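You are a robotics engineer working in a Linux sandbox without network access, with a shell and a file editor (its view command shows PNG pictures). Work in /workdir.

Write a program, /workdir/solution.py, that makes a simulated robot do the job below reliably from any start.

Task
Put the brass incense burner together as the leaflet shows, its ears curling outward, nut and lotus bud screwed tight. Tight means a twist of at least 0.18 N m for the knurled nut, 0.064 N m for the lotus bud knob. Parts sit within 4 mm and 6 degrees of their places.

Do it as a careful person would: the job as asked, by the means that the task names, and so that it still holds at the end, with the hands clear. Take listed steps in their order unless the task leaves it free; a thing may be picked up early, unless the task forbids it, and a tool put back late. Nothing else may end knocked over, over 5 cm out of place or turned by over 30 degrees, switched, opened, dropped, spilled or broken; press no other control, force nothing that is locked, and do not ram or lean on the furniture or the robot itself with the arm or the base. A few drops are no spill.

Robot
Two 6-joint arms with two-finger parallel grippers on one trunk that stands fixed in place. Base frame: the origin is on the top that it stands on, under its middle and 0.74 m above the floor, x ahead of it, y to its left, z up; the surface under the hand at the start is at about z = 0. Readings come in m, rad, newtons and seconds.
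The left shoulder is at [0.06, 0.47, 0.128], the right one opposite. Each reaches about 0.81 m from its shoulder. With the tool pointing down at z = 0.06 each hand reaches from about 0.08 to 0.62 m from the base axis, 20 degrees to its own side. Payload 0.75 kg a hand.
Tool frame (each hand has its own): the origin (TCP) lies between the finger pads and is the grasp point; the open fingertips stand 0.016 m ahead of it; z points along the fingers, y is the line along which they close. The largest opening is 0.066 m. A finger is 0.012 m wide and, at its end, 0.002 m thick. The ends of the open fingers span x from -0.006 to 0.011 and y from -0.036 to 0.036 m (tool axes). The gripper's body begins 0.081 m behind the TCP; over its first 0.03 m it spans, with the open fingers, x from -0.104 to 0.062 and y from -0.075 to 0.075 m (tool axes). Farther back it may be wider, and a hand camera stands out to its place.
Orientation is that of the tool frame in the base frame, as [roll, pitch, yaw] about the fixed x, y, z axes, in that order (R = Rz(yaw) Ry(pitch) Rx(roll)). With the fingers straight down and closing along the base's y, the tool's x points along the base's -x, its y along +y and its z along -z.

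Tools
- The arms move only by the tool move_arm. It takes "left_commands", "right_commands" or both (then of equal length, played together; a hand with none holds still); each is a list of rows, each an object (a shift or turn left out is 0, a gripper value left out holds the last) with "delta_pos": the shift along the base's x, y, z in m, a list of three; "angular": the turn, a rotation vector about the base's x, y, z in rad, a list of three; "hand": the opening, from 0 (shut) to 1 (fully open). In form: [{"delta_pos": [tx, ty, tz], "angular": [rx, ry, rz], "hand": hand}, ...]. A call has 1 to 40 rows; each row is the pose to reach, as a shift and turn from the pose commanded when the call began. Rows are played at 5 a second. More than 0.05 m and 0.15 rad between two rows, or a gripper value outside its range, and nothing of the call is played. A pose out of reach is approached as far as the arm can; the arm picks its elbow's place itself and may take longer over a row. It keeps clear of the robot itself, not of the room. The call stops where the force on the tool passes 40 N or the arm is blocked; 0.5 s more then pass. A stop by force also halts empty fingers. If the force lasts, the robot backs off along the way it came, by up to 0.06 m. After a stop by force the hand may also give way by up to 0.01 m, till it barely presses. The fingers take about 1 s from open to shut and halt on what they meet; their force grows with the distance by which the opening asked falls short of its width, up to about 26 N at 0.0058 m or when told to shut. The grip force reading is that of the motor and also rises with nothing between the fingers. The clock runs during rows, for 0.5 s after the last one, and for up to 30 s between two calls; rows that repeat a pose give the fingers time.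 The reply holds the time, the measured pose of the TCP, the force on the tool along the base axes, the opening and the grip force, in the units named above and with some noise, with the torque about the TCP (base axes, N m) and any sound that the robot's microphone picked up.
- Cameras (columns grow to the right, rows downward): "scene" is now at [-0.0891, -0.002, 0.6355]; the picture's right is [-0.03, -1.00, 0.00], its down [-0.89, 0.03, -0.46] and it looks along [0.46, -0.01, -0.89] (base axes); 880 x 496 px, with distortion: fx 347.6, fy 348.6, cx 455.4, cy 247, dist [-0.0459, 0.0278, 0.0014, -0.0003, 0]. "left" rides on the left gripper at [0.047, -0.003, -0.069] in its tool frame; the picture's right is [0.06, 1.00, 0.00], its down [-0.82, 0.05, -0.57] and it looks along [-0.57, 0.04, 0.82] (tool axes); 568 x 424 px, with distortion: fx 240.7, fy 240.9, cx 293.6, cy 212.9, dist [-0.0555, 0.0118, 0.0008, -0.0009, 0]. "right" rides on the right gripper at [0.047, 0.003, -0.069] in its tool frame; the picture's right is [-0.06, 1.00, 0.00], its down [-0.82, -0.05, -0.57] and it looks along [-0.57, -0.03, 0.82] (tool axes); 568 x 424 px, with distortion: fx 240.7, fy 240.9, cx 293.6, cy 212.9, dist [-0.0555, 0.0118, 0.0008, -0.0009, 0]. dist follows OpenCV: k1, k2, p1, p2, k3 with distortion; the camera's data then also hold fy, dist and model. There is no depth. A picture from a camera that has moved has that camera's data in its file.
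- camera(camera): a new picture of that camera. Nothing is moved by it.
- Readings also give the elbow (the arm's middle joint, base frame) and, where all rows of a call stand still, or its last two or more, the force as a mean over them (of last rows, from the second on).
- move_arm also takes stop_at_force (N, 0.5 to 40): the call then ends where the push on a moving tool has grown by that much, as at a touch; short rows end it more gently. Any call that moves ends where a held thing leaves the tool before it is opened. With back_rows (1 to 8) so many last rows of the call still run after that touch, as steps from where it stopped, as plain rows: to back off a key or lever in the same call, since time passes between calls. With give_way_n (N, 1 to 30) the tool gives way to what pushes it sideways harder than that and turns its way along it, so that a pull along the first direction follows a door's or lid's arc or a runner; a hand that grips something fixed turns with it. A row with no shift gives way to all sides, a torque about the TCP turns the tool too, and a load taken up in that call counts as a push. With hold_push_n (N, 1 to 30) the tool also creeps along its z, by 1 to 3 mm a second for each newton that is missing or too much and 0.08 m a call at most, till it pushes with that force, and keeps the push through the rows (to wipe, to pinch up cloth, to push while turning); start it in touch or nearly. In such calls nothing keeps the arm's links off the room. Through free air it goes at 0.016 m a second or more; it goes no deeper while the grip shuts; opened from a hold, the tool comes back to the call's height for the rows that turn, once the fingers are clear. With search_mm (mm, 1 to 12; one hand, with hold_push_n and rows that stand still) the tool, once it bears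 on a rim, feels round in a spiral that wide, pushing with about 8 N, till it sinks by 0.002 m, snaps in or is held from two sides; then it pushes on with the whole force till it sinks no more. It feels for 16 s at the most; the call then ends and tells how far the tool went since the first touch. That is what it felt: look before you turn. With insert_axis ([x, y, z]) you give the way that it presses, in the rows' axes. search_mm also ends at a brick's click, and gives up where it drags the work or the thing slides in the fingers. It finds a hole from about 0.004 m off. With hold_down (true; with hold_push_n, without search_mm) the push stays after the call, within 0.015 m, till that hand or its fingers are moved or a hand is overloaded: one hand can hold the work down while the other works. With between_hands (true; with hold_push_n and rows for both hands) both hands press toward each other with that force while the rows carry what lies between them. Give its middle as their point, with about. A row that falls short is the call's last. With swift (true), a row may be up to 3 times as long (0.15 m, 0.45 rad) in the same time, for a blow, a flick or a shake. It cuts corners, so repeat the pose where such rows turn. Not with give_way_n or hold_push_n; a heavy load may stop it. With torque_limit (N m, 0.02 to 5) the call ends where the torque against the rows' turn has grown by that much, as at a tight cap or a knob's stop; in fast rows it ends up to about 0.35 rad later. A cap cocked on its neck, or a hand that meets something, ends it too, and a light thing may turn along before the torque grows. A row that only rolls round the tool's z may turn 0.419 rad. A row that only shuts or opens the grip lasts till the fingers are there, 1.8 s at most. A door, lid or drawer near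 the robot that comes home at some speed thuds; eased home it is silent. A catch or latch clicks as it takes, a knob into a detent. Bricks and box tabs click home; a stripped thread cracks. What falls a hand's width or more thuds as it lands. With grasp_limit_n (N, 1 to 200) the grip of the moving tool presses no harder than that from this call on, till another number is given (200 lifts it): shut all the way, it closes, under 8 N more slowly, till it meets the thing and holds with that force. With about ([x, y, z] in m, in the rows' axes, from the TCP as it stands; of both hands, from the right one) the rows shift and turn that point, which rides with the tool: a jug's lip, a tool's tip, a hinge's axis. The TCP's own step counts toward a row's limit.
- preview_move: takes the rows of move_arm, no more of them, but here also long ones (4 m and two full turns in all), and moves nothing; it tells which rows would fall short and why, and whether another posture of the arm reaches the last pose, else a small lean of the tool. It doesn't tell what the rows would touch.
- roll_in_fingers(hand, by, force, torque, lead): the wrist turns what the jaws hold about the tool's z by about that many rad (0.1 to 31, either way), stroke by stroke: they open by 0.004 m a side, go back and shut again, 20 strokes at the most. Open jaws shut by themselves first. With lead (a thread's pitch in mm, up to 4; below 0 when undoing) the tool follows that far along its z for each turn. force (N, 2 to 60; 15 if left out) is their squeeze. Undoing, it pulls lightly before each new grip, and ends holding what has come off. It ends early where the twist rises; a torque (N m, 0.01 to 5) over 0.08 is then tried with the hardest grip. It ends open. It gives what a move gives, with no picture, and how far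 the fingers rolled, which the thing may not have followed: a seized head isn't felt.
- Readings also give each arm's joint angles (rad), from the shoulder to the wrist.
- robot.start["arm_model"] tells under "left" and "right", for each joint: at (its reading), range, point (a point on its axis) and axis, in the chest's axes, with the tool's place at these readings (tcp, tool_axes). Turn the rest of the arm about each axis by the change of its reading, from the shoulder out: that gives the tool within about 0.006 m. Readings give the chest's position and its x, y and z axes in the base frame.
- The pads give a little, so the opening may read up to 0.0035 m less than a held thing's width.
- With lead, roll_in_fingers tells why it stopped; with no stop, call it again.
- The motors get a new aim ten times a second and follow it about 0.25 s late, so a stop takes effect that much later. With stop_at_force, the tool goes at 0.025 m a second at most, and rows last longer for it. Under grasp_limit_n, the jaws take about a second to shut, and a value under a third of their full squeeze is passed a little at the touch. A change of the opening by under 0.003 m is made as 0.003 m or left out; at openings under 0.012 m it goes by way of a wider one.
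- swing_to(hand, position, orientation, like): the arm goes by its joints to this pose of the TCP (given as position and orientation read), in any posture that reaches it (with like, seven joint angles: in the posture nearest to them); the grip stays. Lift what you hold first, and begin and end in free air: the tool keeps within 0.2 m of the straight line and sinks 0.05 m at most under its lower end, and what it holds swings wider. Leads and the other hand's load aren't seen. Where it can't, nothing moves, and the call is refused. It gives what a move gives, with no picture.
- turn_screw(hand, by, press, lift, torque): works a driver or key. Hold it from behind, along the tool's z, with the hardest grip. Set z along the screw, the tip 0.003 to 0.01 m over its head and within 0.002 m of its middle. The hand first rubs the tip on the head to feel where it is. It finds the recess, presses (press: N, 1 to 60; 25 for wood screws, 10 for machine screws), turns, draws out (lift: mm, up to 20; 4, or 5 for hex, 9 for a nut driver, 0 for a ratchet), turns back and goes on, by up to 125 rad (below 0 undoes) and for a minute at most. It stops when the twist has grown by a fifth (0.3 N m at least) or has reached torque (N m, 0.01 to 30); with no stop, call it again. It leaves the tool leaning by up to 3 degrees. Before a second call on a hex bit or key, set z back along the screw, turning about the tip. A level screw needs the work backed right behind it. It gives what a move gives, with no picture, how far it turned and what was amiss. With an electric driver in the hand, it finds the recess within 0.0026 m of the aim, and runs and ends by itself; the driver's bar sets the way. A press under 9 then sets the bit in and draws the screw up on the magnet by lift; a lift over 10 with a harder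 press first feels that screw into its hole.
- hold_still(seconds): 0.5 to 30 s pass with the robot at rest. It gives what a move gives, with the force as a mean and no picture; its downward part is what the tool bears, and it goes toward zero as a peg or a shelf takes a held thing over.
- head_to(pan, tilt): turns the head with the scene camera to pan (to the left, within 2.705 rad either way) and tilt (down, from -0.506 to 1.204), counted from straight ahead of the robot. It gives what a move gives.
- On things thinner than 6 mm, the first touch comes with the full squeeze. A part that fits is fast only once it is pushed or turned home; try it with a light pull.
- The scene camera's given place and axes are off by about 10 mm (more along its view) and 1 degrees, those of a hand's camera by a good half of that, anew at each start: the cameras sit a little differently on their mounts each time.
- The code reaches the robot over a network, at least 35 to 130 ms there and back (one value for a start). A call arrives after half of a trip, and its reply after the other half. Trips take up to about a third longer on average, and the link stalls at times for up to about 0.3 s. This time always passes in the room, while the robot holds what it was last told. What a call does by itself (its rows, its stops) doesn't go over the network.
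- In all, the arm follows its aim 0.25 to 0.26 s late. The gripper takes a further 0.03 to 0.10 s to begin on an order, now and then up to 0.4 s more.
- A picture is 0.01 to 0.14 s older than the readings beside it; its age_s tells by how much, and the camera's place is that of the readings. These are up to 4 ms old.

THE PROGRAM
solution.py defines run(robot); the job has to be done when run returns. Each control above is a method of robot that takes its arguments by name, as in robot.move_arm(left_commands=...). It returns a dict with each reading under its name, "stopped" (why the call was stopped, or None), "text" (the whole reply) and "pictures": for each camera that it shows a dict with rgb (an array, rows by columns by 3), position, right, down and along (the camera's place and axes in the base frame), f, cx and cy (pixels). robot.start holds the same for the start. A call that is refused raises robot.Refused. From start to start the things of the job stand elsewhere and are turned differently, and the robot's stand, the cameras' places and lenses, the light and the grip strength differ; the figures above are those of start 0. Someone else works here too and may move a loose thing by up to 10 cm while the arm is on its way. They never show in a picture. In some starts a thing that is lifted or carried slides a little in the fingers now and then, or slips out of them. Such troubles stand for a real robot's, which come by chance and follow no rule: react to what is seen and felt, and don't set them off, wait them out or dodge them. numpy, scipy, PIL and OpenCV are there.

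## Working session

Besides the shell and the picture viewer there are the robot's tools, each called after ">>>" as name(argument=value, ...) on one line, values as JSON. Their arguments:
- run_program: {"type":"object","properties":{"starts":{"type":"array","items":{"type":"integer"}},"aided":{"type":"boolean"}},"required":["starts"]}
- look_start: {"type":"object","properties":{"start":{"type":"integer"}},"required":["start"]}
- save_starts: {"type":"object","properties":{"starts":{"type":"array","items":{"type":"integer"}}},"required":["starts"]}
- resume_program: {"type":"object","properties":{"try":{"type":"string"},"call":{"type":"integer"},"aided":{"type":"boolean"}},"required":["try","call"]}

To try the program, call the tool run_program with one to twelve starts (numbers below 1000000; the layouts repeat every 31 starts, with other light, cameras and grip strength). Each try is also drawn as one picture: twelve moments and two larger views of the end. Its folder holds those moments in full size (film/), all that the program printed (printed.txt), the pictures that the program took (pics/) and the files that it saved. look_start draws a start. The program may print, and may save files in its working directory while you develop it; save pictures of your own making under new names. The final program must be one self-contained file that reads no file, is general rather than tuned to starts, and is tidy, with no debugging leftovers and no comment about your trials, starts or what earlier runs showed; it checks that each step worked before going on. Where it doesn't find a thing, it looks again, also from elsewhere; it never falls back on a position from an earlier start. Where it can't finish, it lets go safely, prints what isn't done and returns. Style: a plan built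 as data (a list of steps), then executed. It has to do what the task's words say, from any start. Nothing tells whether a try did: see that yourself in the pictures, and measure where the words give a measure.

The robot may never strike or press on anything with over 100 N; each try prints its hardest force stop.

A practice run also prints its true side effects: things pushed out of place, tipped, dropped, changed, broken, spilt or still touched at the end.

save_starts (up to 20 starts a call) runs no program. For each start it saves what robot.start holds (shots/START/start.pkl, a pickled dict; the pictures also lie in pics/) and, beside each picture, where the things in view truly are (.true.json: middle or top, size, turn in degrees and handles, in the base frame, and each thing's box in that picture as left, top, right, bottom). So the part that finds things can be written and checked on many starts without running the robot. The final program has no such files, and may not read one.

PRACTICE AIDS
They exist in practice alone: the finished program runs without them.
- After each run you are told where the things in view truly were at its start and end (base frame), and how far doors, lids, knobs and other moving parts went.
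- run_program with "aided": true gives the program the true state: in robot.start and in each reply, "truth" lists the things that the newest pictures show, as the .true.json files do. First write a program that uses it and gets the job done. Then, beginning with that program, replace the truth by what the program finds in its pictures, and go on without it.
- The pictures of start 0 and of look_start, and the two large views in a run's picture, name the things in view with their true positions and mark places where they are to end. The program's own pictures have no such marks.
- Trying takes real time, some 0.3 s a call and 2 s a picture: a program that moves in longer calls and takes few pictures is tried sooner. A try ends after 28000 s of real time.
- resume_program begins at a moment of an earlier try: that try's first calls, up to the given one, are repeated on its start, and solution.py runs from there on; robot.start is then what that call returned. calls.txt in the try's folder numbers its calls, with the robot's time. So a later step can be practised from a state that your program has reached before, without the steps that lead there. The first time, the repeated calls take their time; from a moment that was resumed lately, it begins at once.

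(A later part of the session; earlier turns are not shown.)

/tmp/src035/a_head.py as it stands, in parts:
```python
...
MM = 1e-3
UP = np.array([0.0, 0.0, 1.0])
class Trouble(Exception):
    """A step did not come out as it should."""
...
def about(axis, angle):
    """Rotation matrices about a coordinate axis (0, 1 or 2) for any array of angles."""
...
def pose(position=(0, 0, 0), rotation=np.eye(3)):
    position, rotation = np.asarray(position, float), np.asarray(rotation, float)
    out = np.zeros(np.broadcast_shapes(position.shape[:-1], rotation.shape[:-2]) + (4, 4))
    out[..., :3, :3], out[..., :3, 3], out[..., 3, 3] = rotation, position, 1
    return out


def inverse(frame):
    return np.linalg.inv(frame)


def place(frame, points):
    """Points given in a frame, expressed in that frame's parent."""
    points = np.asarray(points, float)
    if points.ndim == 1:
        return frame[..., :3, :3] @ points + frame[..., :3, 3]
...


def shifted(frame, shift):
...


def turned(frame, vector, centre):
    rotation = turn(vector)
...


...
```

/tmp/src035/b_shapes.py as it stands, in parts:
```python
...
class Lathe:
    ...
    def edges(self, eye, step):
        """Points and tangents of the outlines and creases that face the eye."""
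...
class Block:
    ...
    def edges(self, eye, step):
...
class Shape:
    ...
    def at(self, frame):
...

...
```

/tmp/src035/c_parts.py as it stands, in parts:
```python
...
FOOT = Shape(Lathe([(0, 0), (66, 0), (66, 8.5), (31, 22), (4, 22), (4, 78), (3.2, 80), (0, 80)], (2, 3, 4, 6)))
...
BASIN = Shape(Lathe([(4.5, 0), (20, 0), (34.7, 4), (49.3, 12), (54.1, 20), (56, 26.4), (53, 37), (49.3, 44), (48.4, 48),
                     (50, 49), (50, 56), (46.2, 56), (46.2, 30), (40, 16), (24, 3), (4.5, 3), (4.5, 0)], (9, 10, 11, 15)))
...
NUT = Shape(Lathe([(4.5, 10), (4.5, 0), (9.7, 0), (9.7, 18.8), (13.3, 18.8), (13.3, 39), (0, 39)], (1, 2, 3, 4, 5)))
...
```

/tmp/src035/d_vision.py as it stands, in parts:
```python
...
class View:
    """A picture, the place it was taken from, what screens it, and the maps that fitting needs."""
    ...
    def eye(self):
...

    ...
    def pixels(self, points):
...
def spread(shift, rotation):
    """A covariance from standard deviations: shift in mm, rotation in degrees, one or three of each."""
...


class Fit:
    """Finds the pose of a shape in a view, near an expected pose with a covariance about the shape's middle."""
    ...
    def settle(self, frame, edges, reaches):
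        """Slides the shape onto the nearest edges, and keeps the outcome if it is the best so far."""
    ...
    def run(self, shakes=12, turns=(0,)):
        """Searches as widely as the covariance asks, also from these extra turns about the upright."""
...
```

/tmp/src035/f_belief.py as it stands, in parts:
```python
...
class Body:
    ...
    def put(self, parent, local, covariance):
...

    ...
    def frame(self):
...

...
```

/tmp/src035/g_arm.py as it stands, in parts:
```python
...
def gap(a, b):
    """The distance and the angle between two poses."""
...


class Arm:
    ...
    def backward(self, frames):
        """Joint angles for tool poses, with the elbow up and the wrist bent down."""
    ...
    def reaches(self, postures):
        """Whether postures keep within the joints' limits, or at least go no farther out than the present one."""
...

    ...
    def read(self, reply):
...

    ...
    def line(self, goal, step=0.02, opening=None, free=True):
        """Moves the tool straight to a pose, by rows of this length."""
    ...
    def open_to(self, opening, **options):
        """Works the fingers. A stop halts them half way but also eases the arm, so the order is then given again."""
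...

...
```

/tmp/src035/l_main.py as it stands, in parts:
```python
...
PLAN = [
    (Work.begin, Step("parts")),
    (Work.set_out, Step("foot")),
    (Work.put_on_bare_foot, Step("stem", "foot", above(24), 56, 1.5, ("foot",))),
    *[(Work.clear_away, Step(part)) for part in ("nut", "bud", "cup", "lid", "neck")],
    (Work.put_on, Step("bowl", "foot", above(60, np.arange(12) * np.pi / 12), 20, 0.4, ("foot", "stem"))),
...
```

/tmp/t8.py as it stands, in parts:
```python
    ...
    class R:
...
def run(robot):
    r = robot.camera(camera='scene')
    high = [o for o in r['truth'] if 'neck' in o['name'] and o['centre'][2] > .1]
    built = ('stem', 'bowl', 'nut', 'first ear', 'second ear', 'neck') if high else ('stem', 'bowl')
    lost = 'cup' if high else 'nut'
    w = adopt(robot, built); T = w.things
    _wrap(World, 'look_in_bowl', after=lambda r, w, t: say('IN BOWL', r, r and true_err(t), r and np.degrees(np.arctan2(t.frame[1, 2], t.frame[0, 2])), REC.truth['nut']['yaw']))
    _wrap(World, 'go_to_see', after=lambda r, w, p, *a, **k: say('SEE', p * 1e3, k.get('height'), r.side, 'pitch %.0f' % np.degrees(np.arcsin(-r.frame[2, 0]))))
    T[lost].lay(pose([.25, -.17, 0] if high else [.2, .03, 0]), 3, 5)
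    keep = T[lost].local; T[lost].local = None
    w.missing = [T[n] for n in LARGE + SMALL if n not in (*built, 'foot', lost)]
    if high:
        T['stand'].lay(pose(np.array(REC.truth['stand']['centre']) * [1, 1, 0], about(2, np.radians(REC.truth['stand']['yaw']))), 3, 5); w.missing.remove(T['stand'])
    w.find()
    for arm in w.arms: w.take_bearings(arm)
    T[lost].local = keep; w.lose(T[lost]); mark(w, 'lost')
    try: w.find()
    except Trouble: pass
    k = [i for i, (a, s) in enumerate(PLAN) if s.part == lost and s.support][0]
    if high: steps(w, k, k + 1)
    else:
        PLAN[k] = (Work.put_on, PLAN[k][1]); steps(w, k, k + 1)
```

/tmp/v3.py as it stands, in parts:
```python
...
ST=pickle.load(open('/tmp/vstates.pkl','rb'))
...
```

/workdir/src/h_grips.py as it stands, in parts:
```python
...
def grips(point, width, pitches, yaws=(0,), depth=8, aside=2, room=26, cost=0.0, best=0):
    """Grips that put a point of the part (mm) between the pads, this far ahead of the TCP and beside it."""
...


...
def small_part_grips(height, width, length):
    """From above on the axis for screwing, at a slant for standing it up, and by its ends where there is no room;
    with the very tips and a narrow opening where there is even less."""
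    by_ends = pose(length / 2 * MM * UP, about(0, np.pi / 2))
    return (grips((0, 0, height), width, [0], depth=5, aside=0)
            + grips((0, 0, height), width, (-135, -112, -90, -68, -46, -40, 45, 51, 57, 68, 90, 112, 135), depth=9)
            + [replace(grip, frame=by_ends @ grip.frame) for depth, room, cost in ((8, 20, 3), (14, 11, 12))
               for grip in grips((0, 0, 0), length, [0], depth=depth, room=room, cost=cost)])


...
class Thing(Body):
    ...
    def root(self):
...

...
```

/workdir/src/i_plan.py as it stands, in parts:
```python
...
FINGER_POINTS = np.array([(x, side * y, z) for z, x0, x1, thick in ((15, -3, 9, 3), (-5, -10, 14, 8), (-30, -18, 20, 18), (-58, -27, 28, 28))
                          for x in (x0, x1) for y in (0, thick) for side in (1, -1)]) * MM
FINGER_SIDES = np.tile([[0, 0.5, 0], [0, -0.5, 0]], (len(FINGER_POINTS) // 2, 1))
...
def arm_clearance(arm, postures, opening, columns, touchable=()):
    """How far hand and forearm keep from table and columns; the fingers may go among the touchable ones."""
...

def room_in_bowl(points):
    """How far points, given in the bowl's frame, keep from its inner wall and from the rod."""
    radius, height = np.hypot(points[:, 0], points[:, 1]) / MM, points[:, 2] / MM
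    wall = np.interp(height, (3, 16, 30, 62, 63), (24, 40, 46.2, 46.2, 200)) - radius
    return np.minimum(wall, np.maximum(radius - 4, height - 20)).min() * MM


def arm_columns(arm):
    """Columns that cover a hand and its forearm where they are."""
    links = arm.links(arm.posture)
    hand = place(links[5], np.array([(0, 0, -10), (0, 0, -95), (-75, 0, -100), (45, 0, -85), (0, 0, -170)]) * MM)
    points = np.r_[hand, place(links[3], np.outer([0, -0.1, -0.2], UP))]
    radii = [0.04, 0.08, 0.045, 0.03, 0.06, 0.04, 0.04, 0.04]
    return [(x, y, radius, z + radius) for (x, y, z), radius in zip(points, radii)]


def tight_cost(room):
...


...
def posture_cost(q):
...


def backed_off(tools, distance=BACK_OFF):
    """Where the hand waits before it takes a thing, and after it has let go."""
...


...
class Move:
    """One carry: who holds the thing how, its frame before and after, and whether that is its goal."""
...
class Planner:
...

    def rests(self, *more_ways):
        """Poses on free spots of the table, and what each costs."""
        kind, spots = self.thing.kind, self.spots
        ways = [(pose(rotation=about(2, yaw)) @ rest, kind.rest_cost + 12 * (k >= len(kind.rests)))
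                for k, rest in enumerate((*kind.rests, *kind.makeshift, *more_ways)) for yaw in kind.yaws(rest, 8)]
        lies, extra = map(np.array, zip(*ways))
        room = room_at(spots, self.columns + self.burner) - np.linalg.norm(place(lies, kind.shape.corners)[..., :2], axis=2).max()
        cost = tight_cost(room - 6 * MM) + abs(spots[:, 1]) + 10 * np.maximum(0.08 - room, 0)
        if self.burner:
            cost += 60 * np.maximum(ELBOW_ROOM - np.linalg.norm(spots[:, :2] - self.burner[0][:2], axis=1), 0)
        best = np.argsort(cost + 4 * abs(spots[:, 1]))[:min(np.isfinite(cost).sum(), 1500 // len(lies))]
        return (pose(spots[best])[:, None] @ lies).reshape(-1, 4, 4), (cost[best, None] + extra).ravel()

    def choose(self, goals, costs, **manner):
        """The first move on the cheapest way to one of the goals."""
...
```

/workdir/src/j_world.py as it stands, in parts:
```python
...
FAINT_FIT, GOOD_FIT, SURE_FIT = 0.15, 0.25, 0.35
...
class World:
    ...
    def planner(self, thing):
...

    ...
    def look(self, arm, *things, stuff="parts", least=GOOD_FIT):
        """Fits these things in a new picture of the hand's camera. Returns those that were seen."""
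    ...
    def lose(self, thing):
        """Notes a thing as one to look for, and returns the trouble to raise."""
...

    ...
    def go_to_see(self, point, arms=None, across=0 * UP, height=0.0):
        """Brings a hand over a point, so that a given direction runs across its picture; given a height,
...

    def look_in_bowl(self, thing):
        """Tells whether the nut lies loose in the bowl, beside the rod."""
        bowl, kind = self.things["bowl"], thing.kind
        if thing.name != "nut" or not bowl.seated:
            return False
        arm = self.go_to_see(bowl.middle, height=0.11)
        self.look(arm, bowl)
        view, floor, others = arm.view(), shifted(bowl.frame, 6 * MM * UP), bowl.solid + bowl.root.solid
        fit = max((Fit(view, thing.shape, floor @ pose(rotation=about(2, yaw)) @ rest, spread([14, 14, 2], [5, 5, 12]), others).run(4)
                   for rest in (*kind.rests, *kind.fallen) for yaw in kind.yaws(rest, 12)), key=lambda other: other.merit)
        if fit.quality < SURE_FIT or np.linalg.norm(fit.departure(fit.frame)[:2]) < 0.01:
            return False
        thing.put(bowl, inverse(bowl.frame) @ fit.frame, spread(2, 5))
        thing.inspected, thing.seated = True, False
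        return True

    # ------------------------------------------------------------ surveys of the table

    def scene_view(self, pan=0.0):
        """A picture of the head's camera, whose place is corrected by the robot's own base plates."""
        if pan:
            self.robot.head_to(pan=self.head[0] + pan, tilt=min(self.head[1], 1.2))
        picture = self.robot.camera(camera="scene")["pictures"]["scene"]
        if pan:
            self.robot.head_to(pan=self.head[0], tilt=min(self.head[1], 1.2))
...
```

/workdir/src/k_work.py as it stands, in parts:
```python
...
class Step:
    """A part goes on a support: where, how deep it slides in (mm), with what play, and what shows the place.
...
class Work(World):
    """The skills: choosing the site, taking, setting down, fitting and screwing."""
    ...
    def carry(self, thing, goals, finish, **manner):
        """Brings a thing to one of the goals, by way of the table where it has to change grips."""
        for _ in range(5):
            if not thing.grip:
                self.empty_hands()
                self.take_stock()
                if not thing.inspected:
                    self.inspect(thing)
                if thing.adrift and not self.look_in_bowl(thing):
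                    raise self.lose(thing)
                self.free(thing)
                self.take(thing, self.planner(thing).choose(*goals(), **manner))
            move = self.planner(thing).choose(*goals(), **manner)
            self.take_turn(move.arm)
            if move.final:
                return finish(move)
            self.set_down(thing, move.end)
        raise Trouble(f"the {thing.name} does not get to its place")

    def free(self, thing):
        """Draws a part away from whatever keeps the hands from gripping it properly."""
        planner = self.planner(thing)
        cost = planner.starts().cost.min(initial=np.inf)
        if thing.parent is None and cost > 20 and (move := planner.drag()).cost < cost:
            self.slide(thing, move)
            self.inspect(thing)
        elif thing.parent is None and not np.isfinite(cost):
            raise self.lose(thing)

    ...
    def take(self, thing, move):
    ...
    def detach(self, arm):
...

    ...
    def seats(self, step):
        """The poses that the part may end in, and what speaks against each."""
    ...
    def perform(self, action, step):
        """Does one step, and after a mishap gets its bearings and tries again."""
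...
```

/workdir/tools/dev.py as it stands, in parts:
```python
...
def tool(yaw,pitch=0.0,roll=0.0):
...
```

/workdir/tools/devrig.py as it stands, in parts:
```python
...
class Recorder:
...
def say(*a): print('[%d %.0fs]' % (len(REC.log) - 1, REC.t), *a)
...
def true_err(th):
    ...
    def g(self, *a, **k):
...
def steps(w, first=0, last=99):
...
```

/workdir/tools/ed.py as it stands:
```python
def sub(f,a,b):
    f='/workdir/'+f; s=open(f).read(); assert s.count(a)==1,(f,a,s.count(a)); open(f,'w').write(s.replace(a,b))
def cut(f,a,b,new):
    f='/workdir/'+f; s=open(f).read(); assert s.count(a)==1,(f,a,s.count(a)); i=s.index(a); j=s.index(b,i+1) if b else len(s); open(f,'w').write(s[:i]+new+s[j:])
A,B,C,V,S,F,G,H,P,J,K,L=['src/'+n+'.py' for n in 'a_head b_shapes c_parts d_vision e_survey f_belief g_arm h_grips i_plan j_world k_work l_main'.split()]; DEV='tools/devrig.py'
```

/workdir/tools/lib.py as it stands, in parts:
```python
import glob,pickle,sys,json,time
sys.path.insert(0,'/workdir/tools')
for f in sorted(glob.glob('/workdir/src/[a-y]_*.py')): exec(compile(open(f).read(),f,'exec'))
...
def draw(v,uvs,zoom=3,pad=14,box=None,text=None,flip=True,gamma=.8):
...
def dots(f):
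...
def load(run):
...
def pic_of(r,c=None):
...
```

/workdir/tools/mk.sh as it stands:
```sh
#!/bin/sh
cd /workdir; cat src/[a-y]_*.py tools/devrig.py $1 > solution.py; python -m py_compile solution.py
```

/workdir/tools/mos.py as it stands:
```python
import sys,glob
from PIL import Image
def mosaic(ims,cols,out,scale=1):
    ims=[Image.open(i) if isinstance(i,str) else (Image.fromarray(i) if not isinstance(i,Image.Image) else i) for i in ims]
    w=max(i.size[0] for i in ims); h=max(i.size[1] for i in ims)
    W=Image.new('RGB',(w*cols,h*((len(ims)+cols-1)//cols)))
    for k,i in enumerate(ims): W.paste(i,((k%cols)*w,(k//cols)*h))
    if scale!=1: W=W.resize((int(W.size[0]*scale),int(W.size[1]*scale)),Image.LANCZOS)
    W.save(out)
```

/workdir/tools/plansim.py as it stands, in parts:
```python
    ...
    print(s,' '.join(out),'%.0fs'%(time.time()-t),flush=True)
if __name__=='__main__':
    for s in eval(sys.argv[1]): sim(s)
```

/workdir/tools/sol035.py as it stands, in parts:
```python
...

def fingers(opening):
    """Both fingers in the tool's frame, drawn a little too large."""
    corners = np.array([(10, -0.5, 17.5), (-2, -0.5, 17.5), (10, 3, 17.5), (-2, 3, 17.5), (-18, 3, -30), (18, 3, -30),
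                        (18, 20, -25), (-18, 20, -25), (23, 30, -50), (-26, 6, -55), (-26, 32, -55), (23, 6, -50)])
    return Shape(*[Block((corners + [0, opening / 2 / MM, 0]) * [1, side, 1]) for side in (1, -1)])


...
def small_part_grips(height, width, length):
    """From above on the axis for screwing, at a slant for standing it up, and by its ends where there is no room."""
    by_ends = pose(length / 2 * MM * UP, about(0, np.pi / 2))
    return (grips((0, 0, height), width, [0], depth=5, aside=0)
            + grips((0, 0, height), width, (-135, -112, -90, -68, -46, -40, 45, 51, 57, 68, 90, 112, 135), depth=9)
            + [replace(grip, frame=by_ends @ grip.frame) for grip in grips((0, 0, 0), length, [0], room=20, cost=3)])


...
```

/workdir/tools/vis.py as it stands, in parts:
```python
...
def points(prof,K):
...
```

View /tmp/o.png

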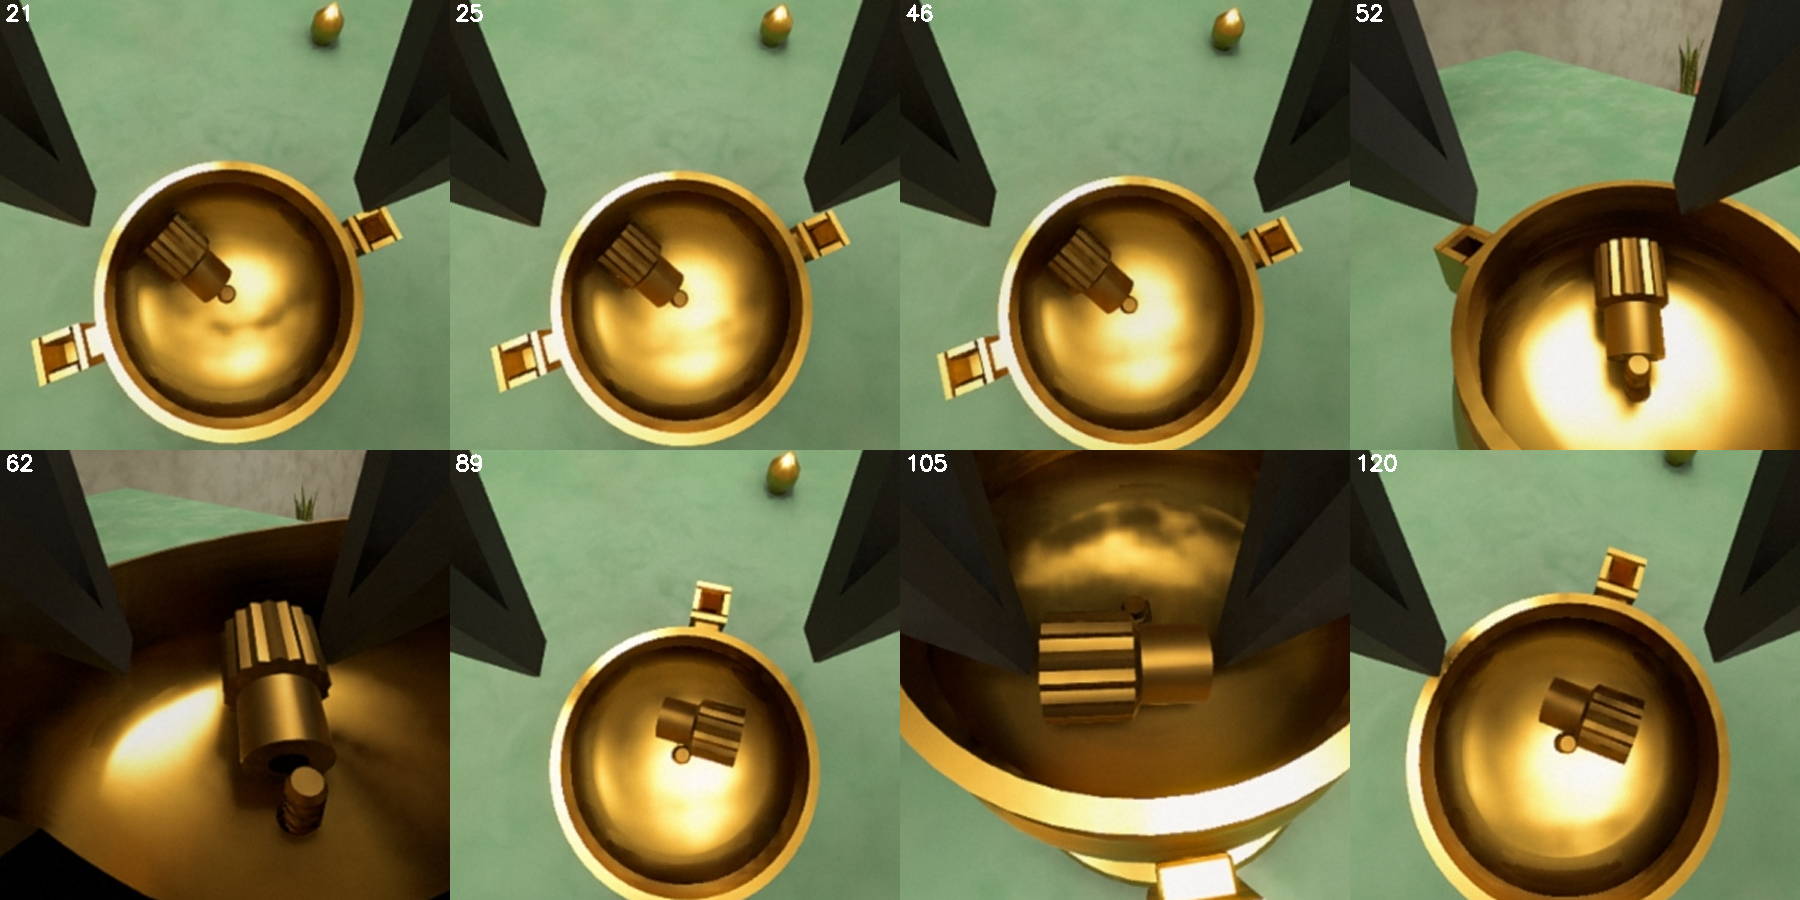

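```bash
cd /workdir; cp /tmp/src035/i_plan.py src/i_plan.py; cd tools; python - <<'EOF'
from ed import *
sub(H,'''    """From above on the axis for screwing, at a slant for standing it up, and by its ends where there is no room;
    with the very tips and a narrow opening where there is even less."""''','''    """From above on the axis for screwing, at a slant for standing it up, and by its ends where there is no room."""''')
sub(H,'''            + [replace(grip, frame=by_ends @ grip.frame) for depth, room, cost in ((8, 20, 3), (14, 11, 12))
               for grip in grips((0, 0, 0), length, [0], depth=depth, room=room, cost=cost)])''','''            + [replace(grip, frame=by_ends @ grip.frame) for grip in grips((0, 0, 0), length, [0], room=20, cost=3)])''')
sub(C,'''def fingers(opening):''','''def against_rod():
    """The ways in which the nut, loose in the bowl, comes to rest against the rod: lying, or on either end."""
    lies = [(np.array([15.5, 0, 17]) + np.cos(angle) ** 2 * np.array([8, 0, 3]), about(2, angle) @ about(1, np.radians(84 - 15 * np.cos(angle))))
            for angle in np.arange(8) * np.pi / 4]
    lies += [(np.array([16, 0, 23]), np.eye(3)), (np.array([18, 0, 24]), about(1, np.pi))]
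    frames = np.array([pose(middle * MM - rotation @ NUT.middle, rotation) for middle, rotation in lies])
    return (pose(rotation=about(2, np.arange(30) * np.pi / 15))[:, None] @ frames).reshape(-1, 4, 4)


def fingers(opening):''')
cut(J,'''    def look_in_bowl(self, thing):''','''    # ------------------------------------------------------------ surveys''','''    def look_in_bowl(self, thing):
        """Tells whether the nut lies loose in the bowl."""
        bowl = self.things["bowl"]
        if thing.name != "nut" or not bowl.seated:
            return False
        arm = self.go_to_see(bowl.middle, height=0.11)
        self.look(arm, bowl)
        view, others = arm.view(), BASIN.at(bowl.frame) + bowl.root.solid
        fits = [Fit(view, thing.shape, frame, spread([2, 2, 1], [4, 4, 7]), others) for frame in bowl.frame @ against_rod()]
        for fit in fits:
            fit.settle(fit.frame, fit.edges(fit.frame), (6, 4, 3, 2))
        fit = max((fit.run(8) for fit in sorted(fits, key=lambda other: -other.merit)[:10]), key=lambda other: other.merit)
        if fit.quality > SURE_FIT:
            thing.put(bowl, inverse(bowl.frame) @ fit.frame, spread(1.5, 4))
            thing.inspected, thing.seated = True, False
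        return fit.quality > SURE_FIT

''')
sub(P,'''def arm_columns(arm):''','''def room_in_bowl(points):
    """For each set of points, given in the bowl's frame, its least distance from the inner wall and from the rod."""
    radius, height = np.hypot(points[..., 0], points[..., 1]) / MM, points[..., 2] / MM
    wall = np.interp(height, (3, 16, 30, 62, 63), (24, 40, 46.2, 46.2, 200)) - radius
    return np.min([wall, height - 3, np.maximum(radius - 4, height - 20)], 0).min(-1) * MM


def arm_columns(arm):''')
sub(P,'''    def rests(self, *more_ways):''','''    def fish(self):
        """The best way to pinch the nut, by its sleeve or its head, where it lies loose in the bowl."""
        thing = self.thing
        pinches = [grip for height, width in ((6, 19.4), (11, 19.4), (24, 26.6), (28, 26.6), (33, 26.6))
                   for grip in grips((0, 0, height), width, range(-165, 181, 15), range(0, 360, 12), depth=12, aside=3, room=11)]
        tools, openings = thing.frame @ np.array([grip.frame for grip in pinches]), np.array([grip.opening for grip in pinches])
        ways = np.array([tools, backed_off(tools, 0.015), backed_off(tools)])
        room = room_in_bowl(place(inverse(thing.parent.frame) @ ways, FINGER_POINTS + FINGER_SIDES * openings[:, None, None])).min(0)
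        costs = [np.where(tools[:, 2, 2] > -0.7, np.inf, (np.maximum(8 * MM - room, 0) / MM) ** 2 / 2) + posture_cost(postures).max(0)
                 + tight_cost(arm_clearance(arm, postures[0], openings, self.columns, self.burner))
                 + sum(3 * (arm is other) * (np.einsum("kij,ij->k", tools[:, :3, :3], tool[:3, :3]) > 2.8) for other, tool in thing.failed)
                 for arm in self.arms for postures in [arm.backward(ways)]]
        if not np.isfinite(costs).any():
            raise Trouble("no hand gets at the nut in the bowl")
        k, best = np.unravel_index(np.argmin(costs), np.shape(costs))
        return Move(self.arms[k], pinches[best], thing.frame, thing.frame, False, np.min(costs))

    def rests(self, *more_ways):''')
sub(K,'''                self.take(thing, self.planner(thing).choose(*goals(), **manner))
''','''                planner = self.planner(thing)
                self.take(thing, planner.fish() if thing.adrift else planner.choose(*goals(), **manner))
''')
EOF
cd /workdir; cat > /tmp/b2.py <<'EOF'
import sys; sys.path.insert(0,'/workdir/tools')
from lib import *
def search(view,bf):
    others=BASIN.at(bf)+FOOT.at(shifted(bf,-.06*UP))
    fits=[Fit(view,NUT,frame,spread([2,2,1],[4,4,7]),others) for frame in bf@against_rod()]
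    for fit in fits: fit.settle(fit.frame,fit.edges(fit.frame),(6,4,3,2))
    top=sorted(fits,key=lambda o:-o.merit)[:10]
    return sorted((f.run(8) for f in top),key=lambda f:-f.merit)
if __name__=='__main__':
  D=load('036_start200'); L=D['log']; ims=[]
  for k in (21,25,46,50,89,120,137,154,171,205,231,259):
    n=[n for n in D['notes'] if n['call']==k-1 and n['name']=='bowl'][0]; t=time.time()
    v=View(pic_of(L[k][2]),n['cam']); bf=n['frame']; F=search(v,bf); f=F[0]
    tr={o['name'].split()[-1]:o for o in L[k][2]['truth']}; rel=np.subtract(tr['nut']['centre'],tr['bowl']['centre'])
    e=lambda f:(place(f.frame,NUT.middle)-place(bf,[0,0,.028])-rel)*1e3
    other=[g for g in F if gap(g.frame,f.frame)[0]>.008]
    print(k,'q %.2f m %.2f'%(f.quality,f.merit),e(f).round(1),'tilt %.0f/%d'%(np.degrees(np.arccos(f.frame[2,2])),tr['nut']['tilt']),'other',other and '%.2f'%other[0].merit,'%.0fs'%(time.time()-t),flush=True)
    c=v.pixels(place(bf,[0,0,.02])).astype(int); ims.append(draw(v,dots(f),zoom=2.5,box=(c[0]-70,c[1]-70,c[0]+70,c[1]+70),text=str(k)))
  cv2.imwrite('/tmp/o.png',np.vstack([np.hstack(ims[i:i+4]) for i in (0,4,8)])[...,::-1])
EOF
python /tmp/b2.py
```

```text
21 q 0.51 m 0.51 [-1.2  0.5 -0.1] tilt 70/69 other 0.29 2s
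25 q 0.53 m 0.53 [-1.1  0.6  0.2] tilt 70/69 other 0.24 2s
46 q 0.54 m 0.53 [-1.1 -0.1  0.5] tilt 69/69 other 0.27 2s
50 q 0.51 m 0.50 [-0.6  0.6  0.1] tilt 70/69 other 0.26 2s
89 q 0.52 m 0.50 [-0.9  0.2 -0.2] tilt 79/82 other 0.36 2s
120 q 0.51 m 0.47 [-0.4 -0.2 -1.6] tilt 80/82 other 0.27 2s
137 q 0.53 m 0.50 [-0.1  0.3 -0.4] tilt 80/82 other 0.35 2s
154 q 0.53 m 0.49 [-0.1  0.1 -0.2] tilt 80/82 other 0.34 2s
171 q 0.55 m 0.52 [-0.1  0.1 -0.3] tilt 80/82 other 0.27 2s
205 q 0.47 m 0.47 [-0.5 -0.6  0.2] tilt 83/86 other 0.25 2s
231 q 0.53 m 0.51 [ 0.1 -0.7  0. ] tilt 81/84 other 0.36 2s
259 q 0.53 m 0.51 [-0.4  0.5 -0.9] tilt 83/86 other 0.41 2s
```

View /tmp/o.png

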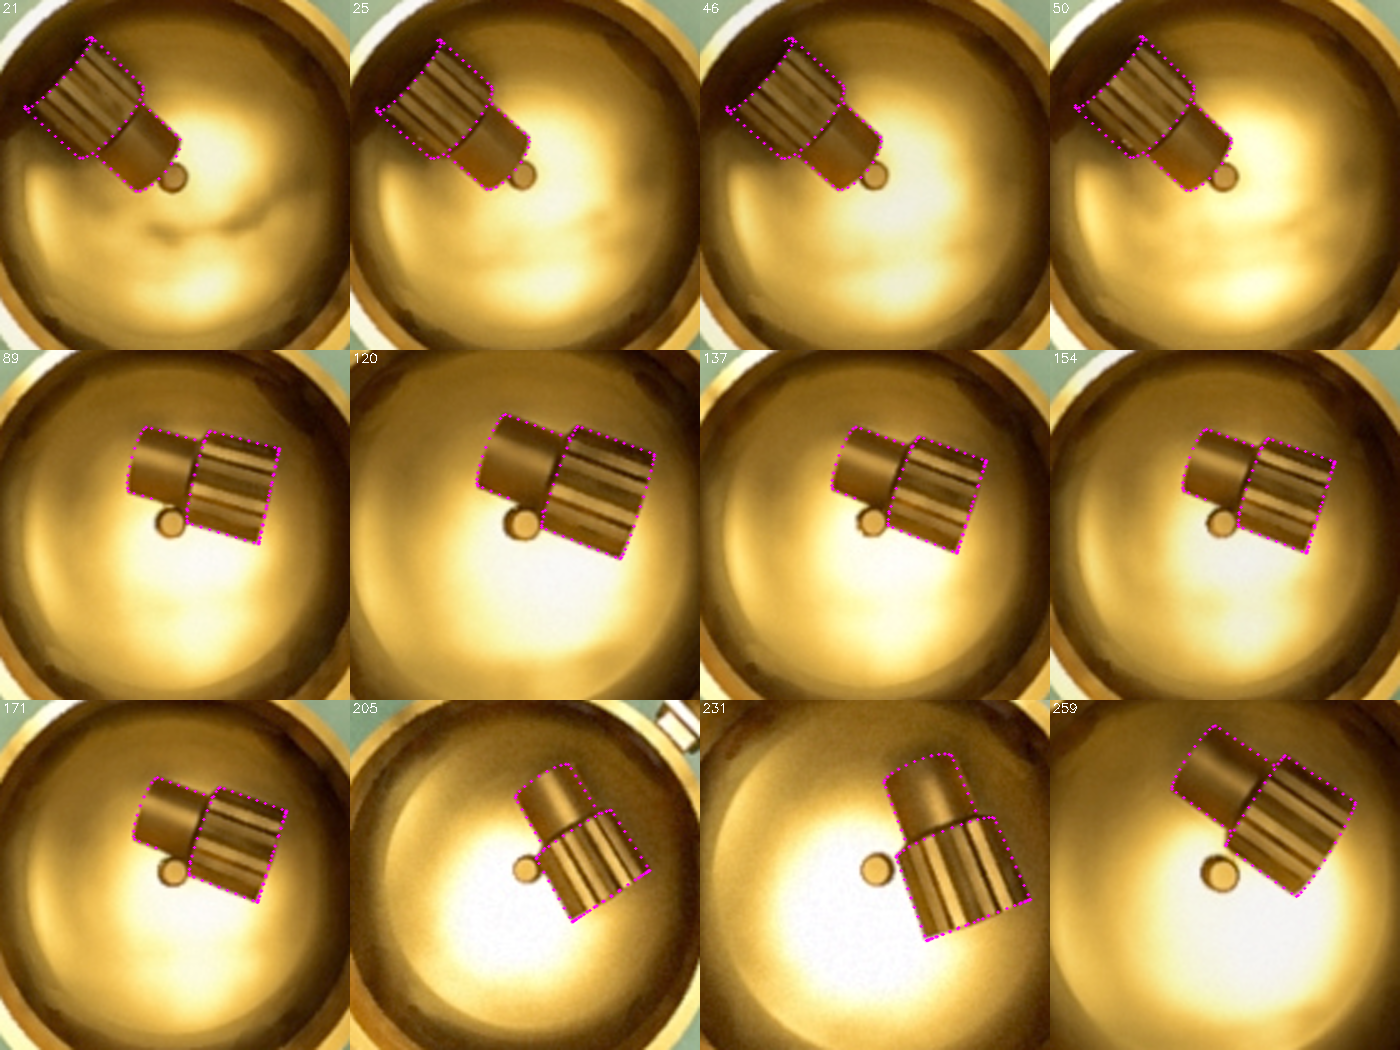

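```bash
cd /workdir; cat > /tmp/b3.py <<'EOF'
import sys; sys.path.insert(0,'/tmp')
from v3 import *
rng=np.random.default_rng(1); A=against_rod().reshape(30,10,4,4)
for k in range(10):
    out=[];t=time.time()
    for s in rng.choice(31,5,replace=False):
        step,things,leaf,ways=[x for x in ST[s] if x[0]['part']=='nut'][0]
        w=Work(R(st0)); w.leaflet=leaf; w.table=np.array([[1.,0,-.55]])
        for nm,(p,l) in things.items(): w.things[nm].put(p and w.things[p],l,spread(1,1))
        th=w.things['nut']; b=w.things['bowl']; th.put(b,A[rng.integers(30),k],spread(1,1))
        m=w.planner(th).fish(); T=m.start@m.grip.frame
        room=room_in_bowl(place(inverse(b.frame)@T,FINGER_POINTS+FINGER_SIDES*m.grip.opening))
        m.arm.reading=m.arm.backward(shifted(T,.035*UP)); th.put(m.arm,inverse(m.grip.frame),spread(1,1)); th.grip=m.grip; m.arm.load=th
        st=Step(**step)
        try: n=w.planner(th).choose(*w.seats(st),lift=st.lift,on_burner=True,upright=True); n='%.0f'%n.cost
        except Trouble: n='NONE'
        out.append('%s h%.0f c%.0f room %.1f lean %.0f >%s'%(m.arm.side[0],1e3*place(m.grip.frame,[.003,0,.012])[2],m.cost,1e3*room,np.degrees(np.arccos(-T[2,2])),n))
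    print(k,' | '.join(out),'%.0fs'%(time.time()-t),flush=True)
EOF
sed -i 's/np.maximum(radius - 4, height - 20)/np.maximum(radius - 6, height - 20)/' src/i_plan.py; python /tmp/b3.py
```

```text
0 r h11 c0 room 7.9 lean 21 >10 | l h11 c0 room 7.9 lean 21 >10 | l h11 c0 room 7.9 lean 21 >10 | r h11 c0 room 7.9 lean 21 >10 | l h11 c0 room 7.9 lean 21 >10 23s
1 l h24 c30 room 0.4 lean 20 >10 | r h24 c29 room 0.4 lean 20 >10 | l h24 c29 room 0.4 lean 20 >10 | l h24 c29 room 0.4 lean 20 >10 | l h24 c31 room 0.4 lean 20 >10 25s
2 r h6 c22 room 1.4 lean 15 >10 | r h6 c22 room 1.4 lean 15 >10 | r h6 c22 room 1.4 lean 15 >10 | l h6 c23 room 1.4 lean 15 >10 | r h6 c22 room 1.4 lean 15 >10 25s
3 r h33 c25 room 1.0 lean 16 >10 | r h33 c25 room 1.0 lean 16 >10 | l h33 c25 room 1.0 lean 16 >10 | r h33 c25 room 1.0 lean 16 >10 | l h33 c25 room 1.0 lean 16 >11 25s
4 r h28 c0 room 7.4 lean 9 >10 | r h28 c0 room 8.5 lean 9 >10 | l h28 c0 room 7.4 lean 9 >10 | r h28 c0 room 8.5 lean 9 >10 | r h28 c0 room 8.5 lean 9 >10 24s
5 l h33 c25 room 1.0 lean 16 >10 | l h33 c25 room 1.0 lean 16 >10 | l h33 c25 room 1.0 lean 16 >10 | l h33 c25 room 1.0 lean 16 >10 | l h33 c25 room 1.0 lean 16 >10 23s
6 r h6 c22 room 1.4 lean 15 >10 | r h6 c22 room 1.4 lean 15 >10 | l h6 c22 room 1.4 lean 15 >10 | l h6 c22 room 1.4 lean 15 >10 | r h6 c22 room 1.4 lean 15 >10 22s
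7 l h24 c30 room 0.4 lean 20 >10 | l h24 c29 room 0.4 lean 20 >10 | r h24 c29 room 0.4 lean 20 >10 | r h24 c31 room 0.4 lean 20 >10 | l h24 c29 room 0.4 lean 20 >10 23s
8 r h33 c0 room 10.1 lean 15 >3 | l h24 c0 room 9.0 lean 15 >3 | r h24 c0 room 9.0 lean 15 >3 | l h24 c0 room 9.0 lean 15 >3 | l h24 c0 room 9.0 lean 15 >3 25s
9 r h11 c0 room 8.0 lean 15 >NONE | r h11 c0 room 8.0 lean 15 >NONE | r h6 c0 room 9.1 lean 0 >NONE | r h6 c0 room 8.9 lean 15 >NONE | r h11 c0 room 9.1 lean 0 >NONE 25s
```

```bash
cd /workdir; python - <<'EOF'
s=open('/tmp/t8.py').read()
s=s.replace('''        PLAN[k] = (Work.put_on, PLAN[k][1]); steps(w, k, k + 1)
''','''        nut = T['nut']; rng = np.random.default_rng(3)
        def fish_and_drop(self, step):
            if nut.adrift:
                if not self.look_in_bowl(nut): raise self.lose(nut)
                self.take(nut, self.planner(nut).fish())
            if not nut.grip: return
            arm = nut.parent; say('FISHED', true_err(nut)); arm.line(shifted(arm.frame, .02 * UP), .008, free=False)
            a = rng.uniform(0, 7); tool = turned(arm.frame, rng.uniform(-.9, .9) * UP, nut.middle)
            if not arm.reaches(arm.backward(tool)): tool = arm.frame
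            arm.line(shifted(tool, (T['bowl'].middle - nut.middle) * [1, 1, 0] + .014 * about(2, a)[:, 0]))
            arm.open_to(.04); th = self.detach(arm); th.hollows.clear(); th.failed.clear(); self.lose(th)
            arm.line(shifted(arm.frame, .03 * UP))
            self.viewpoints = lambda: []
            if self.look_in_bowl(th): self.missing.clear()
            del self.viewpoints
        try:
            for _ in range(3): w.perform(fish_and_drop, None)
        except Trouble: pass
        PLAN[k] = (Work.put_on, PLAN[k][1]); steps(w, k, k + 1)
''')
open('/tmp/t8.py','w').write(s)
EOF
sh tools/mk.sh /tmp/t8.py
```

```text
(no output)
```

>>> resume_program(try="035_start200", call=209, aided=true)

```text
start 200: the program ran to its end; ended at 648 s after 199 calls; force stops 0; side effects: none; picture: runs/037_start200/film.png
truly, at the start (base frame, m): burner foot middle [0.128, 0.046, 0.04], turned 93.0 degrees; burner stem middle [0.248, 0.135, 0.018], turned -80.0 degrees; burner bowl middle [0.237, -0.143, 0.028], turned -117.0 degrees; burner ear middle [0.304, -0.375, 0.05], turned 74.0 degrees; burner ear middle [0.282, -0.45, 0.05], turned -106.0 degrees; burner neck middle [0.036, 0.225, 0.014], turned -75.0 degrees; copper ash cup middle [0.209, 0.403, 0.018], turned 73.0 degrees; burner lid middle [-0.068, -0.227, 0.037], turned 62.0 degrees; knurled nut middle [0.079, 0.335, 0.013], turned 170.0 degrees; lotus bud knob middle [0.249, 0.047, 0.013], turned -95.0 degrees
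truly, at the end (base frame, m): burner foot middle [0.156, -0.019, 0.04], turned 94.0 degrees; burner bowl middle [0.155, -0.019, 0.088], turned -122.0 degrees; burner ear middle [0.304, -0.375, 0.05], turned 74.0 degrees; burner ear middle [0.282, -0.45, 0.05], turned -106.0 degrees; burner neck middle [0.036, 0.225, 0.014], turned -75.0 degrees; copper ash cup middle [0.209, 0.403, 0.018], turned 73.0 degrees; burner lid middle [-0.068, -0.227, 0.037], turned 62.0 degrees; knurled nut middle [0.172, -0.012, 0.077], turned -127.0 degrees; lotus bud knob middle [0.134, 0.002, 0.081], turned -17.0 degrees; ear stand middle [0.293, -0.413, 0.014], turned 74.0 degrees
                                                                                                                                                                                                                                                                                                                                                                                                                   
[186 634s] BACK OUT
[188 637s] JUMP bud [0.134, -0.008, 0.086] [0.13, 0.003, 0.079] tilt 72
```

```bash
cd /workdir; grep -v '^\s*$' runs/037_start200/printed.txt | grep -E "TAKE|IN BOWL|!!|TROUBLE|gripped|FISHED|SET DOWN|DONE|GIVEN|CRASH|lower|fit . nut" | cut -c1-130
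```

```text
[10 364s] TROUBLE the nut is not where it was ['_run_module_as_main', '_run_code', '<module>', 'run', 'lose']
[21 381s] IN BOWL True err [-0.2 -1.6  1.9] tilt 69 45.84253576165299 -2.0
[24 385s] IN BOWL True err [-0.1 -1.7  1.5] tilt 69 46.10291630570182 -2.0
[24 385s] TAKE nut left pitch -6 cost 0.0 relay
[27 397s]    fit l nut q 0.56 n 97 s 1 [1.2 0.3 1.2] [ 0.   0.1 -0.5]
[30 400s]    fit l nut q 0.55 n 112 s 0 [ 0.5 -0.1  1.1] [-0.1 -0.   0.3]
[32 402s]    fit l nut q 0.53 n 124 s 1 [ 0.2 -0.5  0.1] [-0.3  0.2  0.2]
[35 404s]    fit l nut q 0.45 n 151 s 9 [ 0.8 -0.6  0.6] [-1.6  0.1  4.8]
[36 406s]   gripped width 19.1 off [ 1.3  1.9 -1.5]
[38 408s]    fit l nut q 0.41 n 162 s 2 [0.4 0.3 0.4] [-0.3  1.7  0.5]
[38 408s] FISHED err [ 1.6 -1.3  2.2] tilt 71
[41 413s] TROUBLE the nut is not where it was ['<module>', 'run', 'perform', 'fish_and_drop', 'lose']
[45 421s] IN BOWL False False False -98.0
[57 440s] IN BOWL False False False -98.0
[86 501s] TROUBLE the bud was taken for the nut ['steps', 'perform', 'put_on', 'carry', 'inspect']
[96 518s] TAKE nut right pitch 0 cost 0.0 final
[98 521s]    fit r nut q 0.39 n 81 s 22 [ -6.3   3.5 -15.3] [-0.1  2.4 -9. ]
[98 521s] TROUBLE the nut is not where it was ['take', 'close_on', 'reach_for', 'see', 'lose']
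[116 544s] IN BOWL False False False -98.0
[125 558s] TAKE nut right pitch 0 cost 0.0 final
[127 562s]    fit r nut q 0.37 n 85 s 2 [0.8 1.1 0.1] [ 1.5 -0.1 -0. ]
[129 563s]    fit r nut q 0.33 n 98 s 7 [ 1.1  1.7 -2.4] [-1.3  0.3  4.8]
[131 565s]    fit r nut q 0.27 n 118 s 5 [ 1.2  0.9 -1.2] [ 0.2 -0.7  1.9]
[133 566s]    fit r nut q 0.20 n 145 s 1 [-0.1 -0.4  0.2] [ 0.2  0.1 -1. ]
[134 568s]   gripped width 22.9 off [ 0.3 -4.3 -0.1]
[136 570s]    fit r nut q 0.23 n 84 s 12 [ 0.8  4.2 -2.1] [ 7.1 -0.5  0.1]
[138 576s]    fit r nut q 0.30 n 83 s 12 [ 0.3  4.4 -2.1] [ 7.  -0.7  0.1]
[141 580s]    fit r nut q 0.38 n 86 s 22 [ 0.9  2.1 -2.9] [7.7 0.1 0.3]
[151 592s]   lower from 8.0 to -12.0: at -6.8 side [ 2.3 -0.7] F [ 2.2  8.9 17.3]
[156 597s]    fit r nut q 0.33 n 85 s 23 [-1.5  0.5 -1.9] [4.6 3.7 0.4]
[159 601s]   lower from 21.5 to 0.5: at 14.0 side [-0.3 -0.4] F [ 1.8  9.1 14.3]
[162 604s]    fit r nut q 0.37 n 82 s 16 [-1.2  1.3 -3.4] [ 1.  -0.5  0.3]
[165 608s]   lower from 21.5 to 0.5: at 14.1 side [0.5 1.6] F [-1.6 -6.3  4.4]
[171 613s]    fit r nut q 0.36 n 84 s 11 [-1.   0.9 -2.1] [0.5 0.7 0.1]
[174 618s]   lower from 21.5 to 0.5: at 14.1 side [ 0.2 -0.5] F [0.8 2.3 8. ]
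[177 620s]    fit r nut q 0.34 n 87 s 7 [-0.5  0.4 -0.3] [3.6 0.3 0.1]
[181 627s]   lower from 21.5 to 0.5: at 11.7 side [-0.5 -1.4] F [ 2.   7.5 16.3]
[183 631s] !! move_arm stopped in row 8 (right hand): the torque grew by the amount asked; the commanded pose is now the measured 
[186 634s] ALL DONE
```

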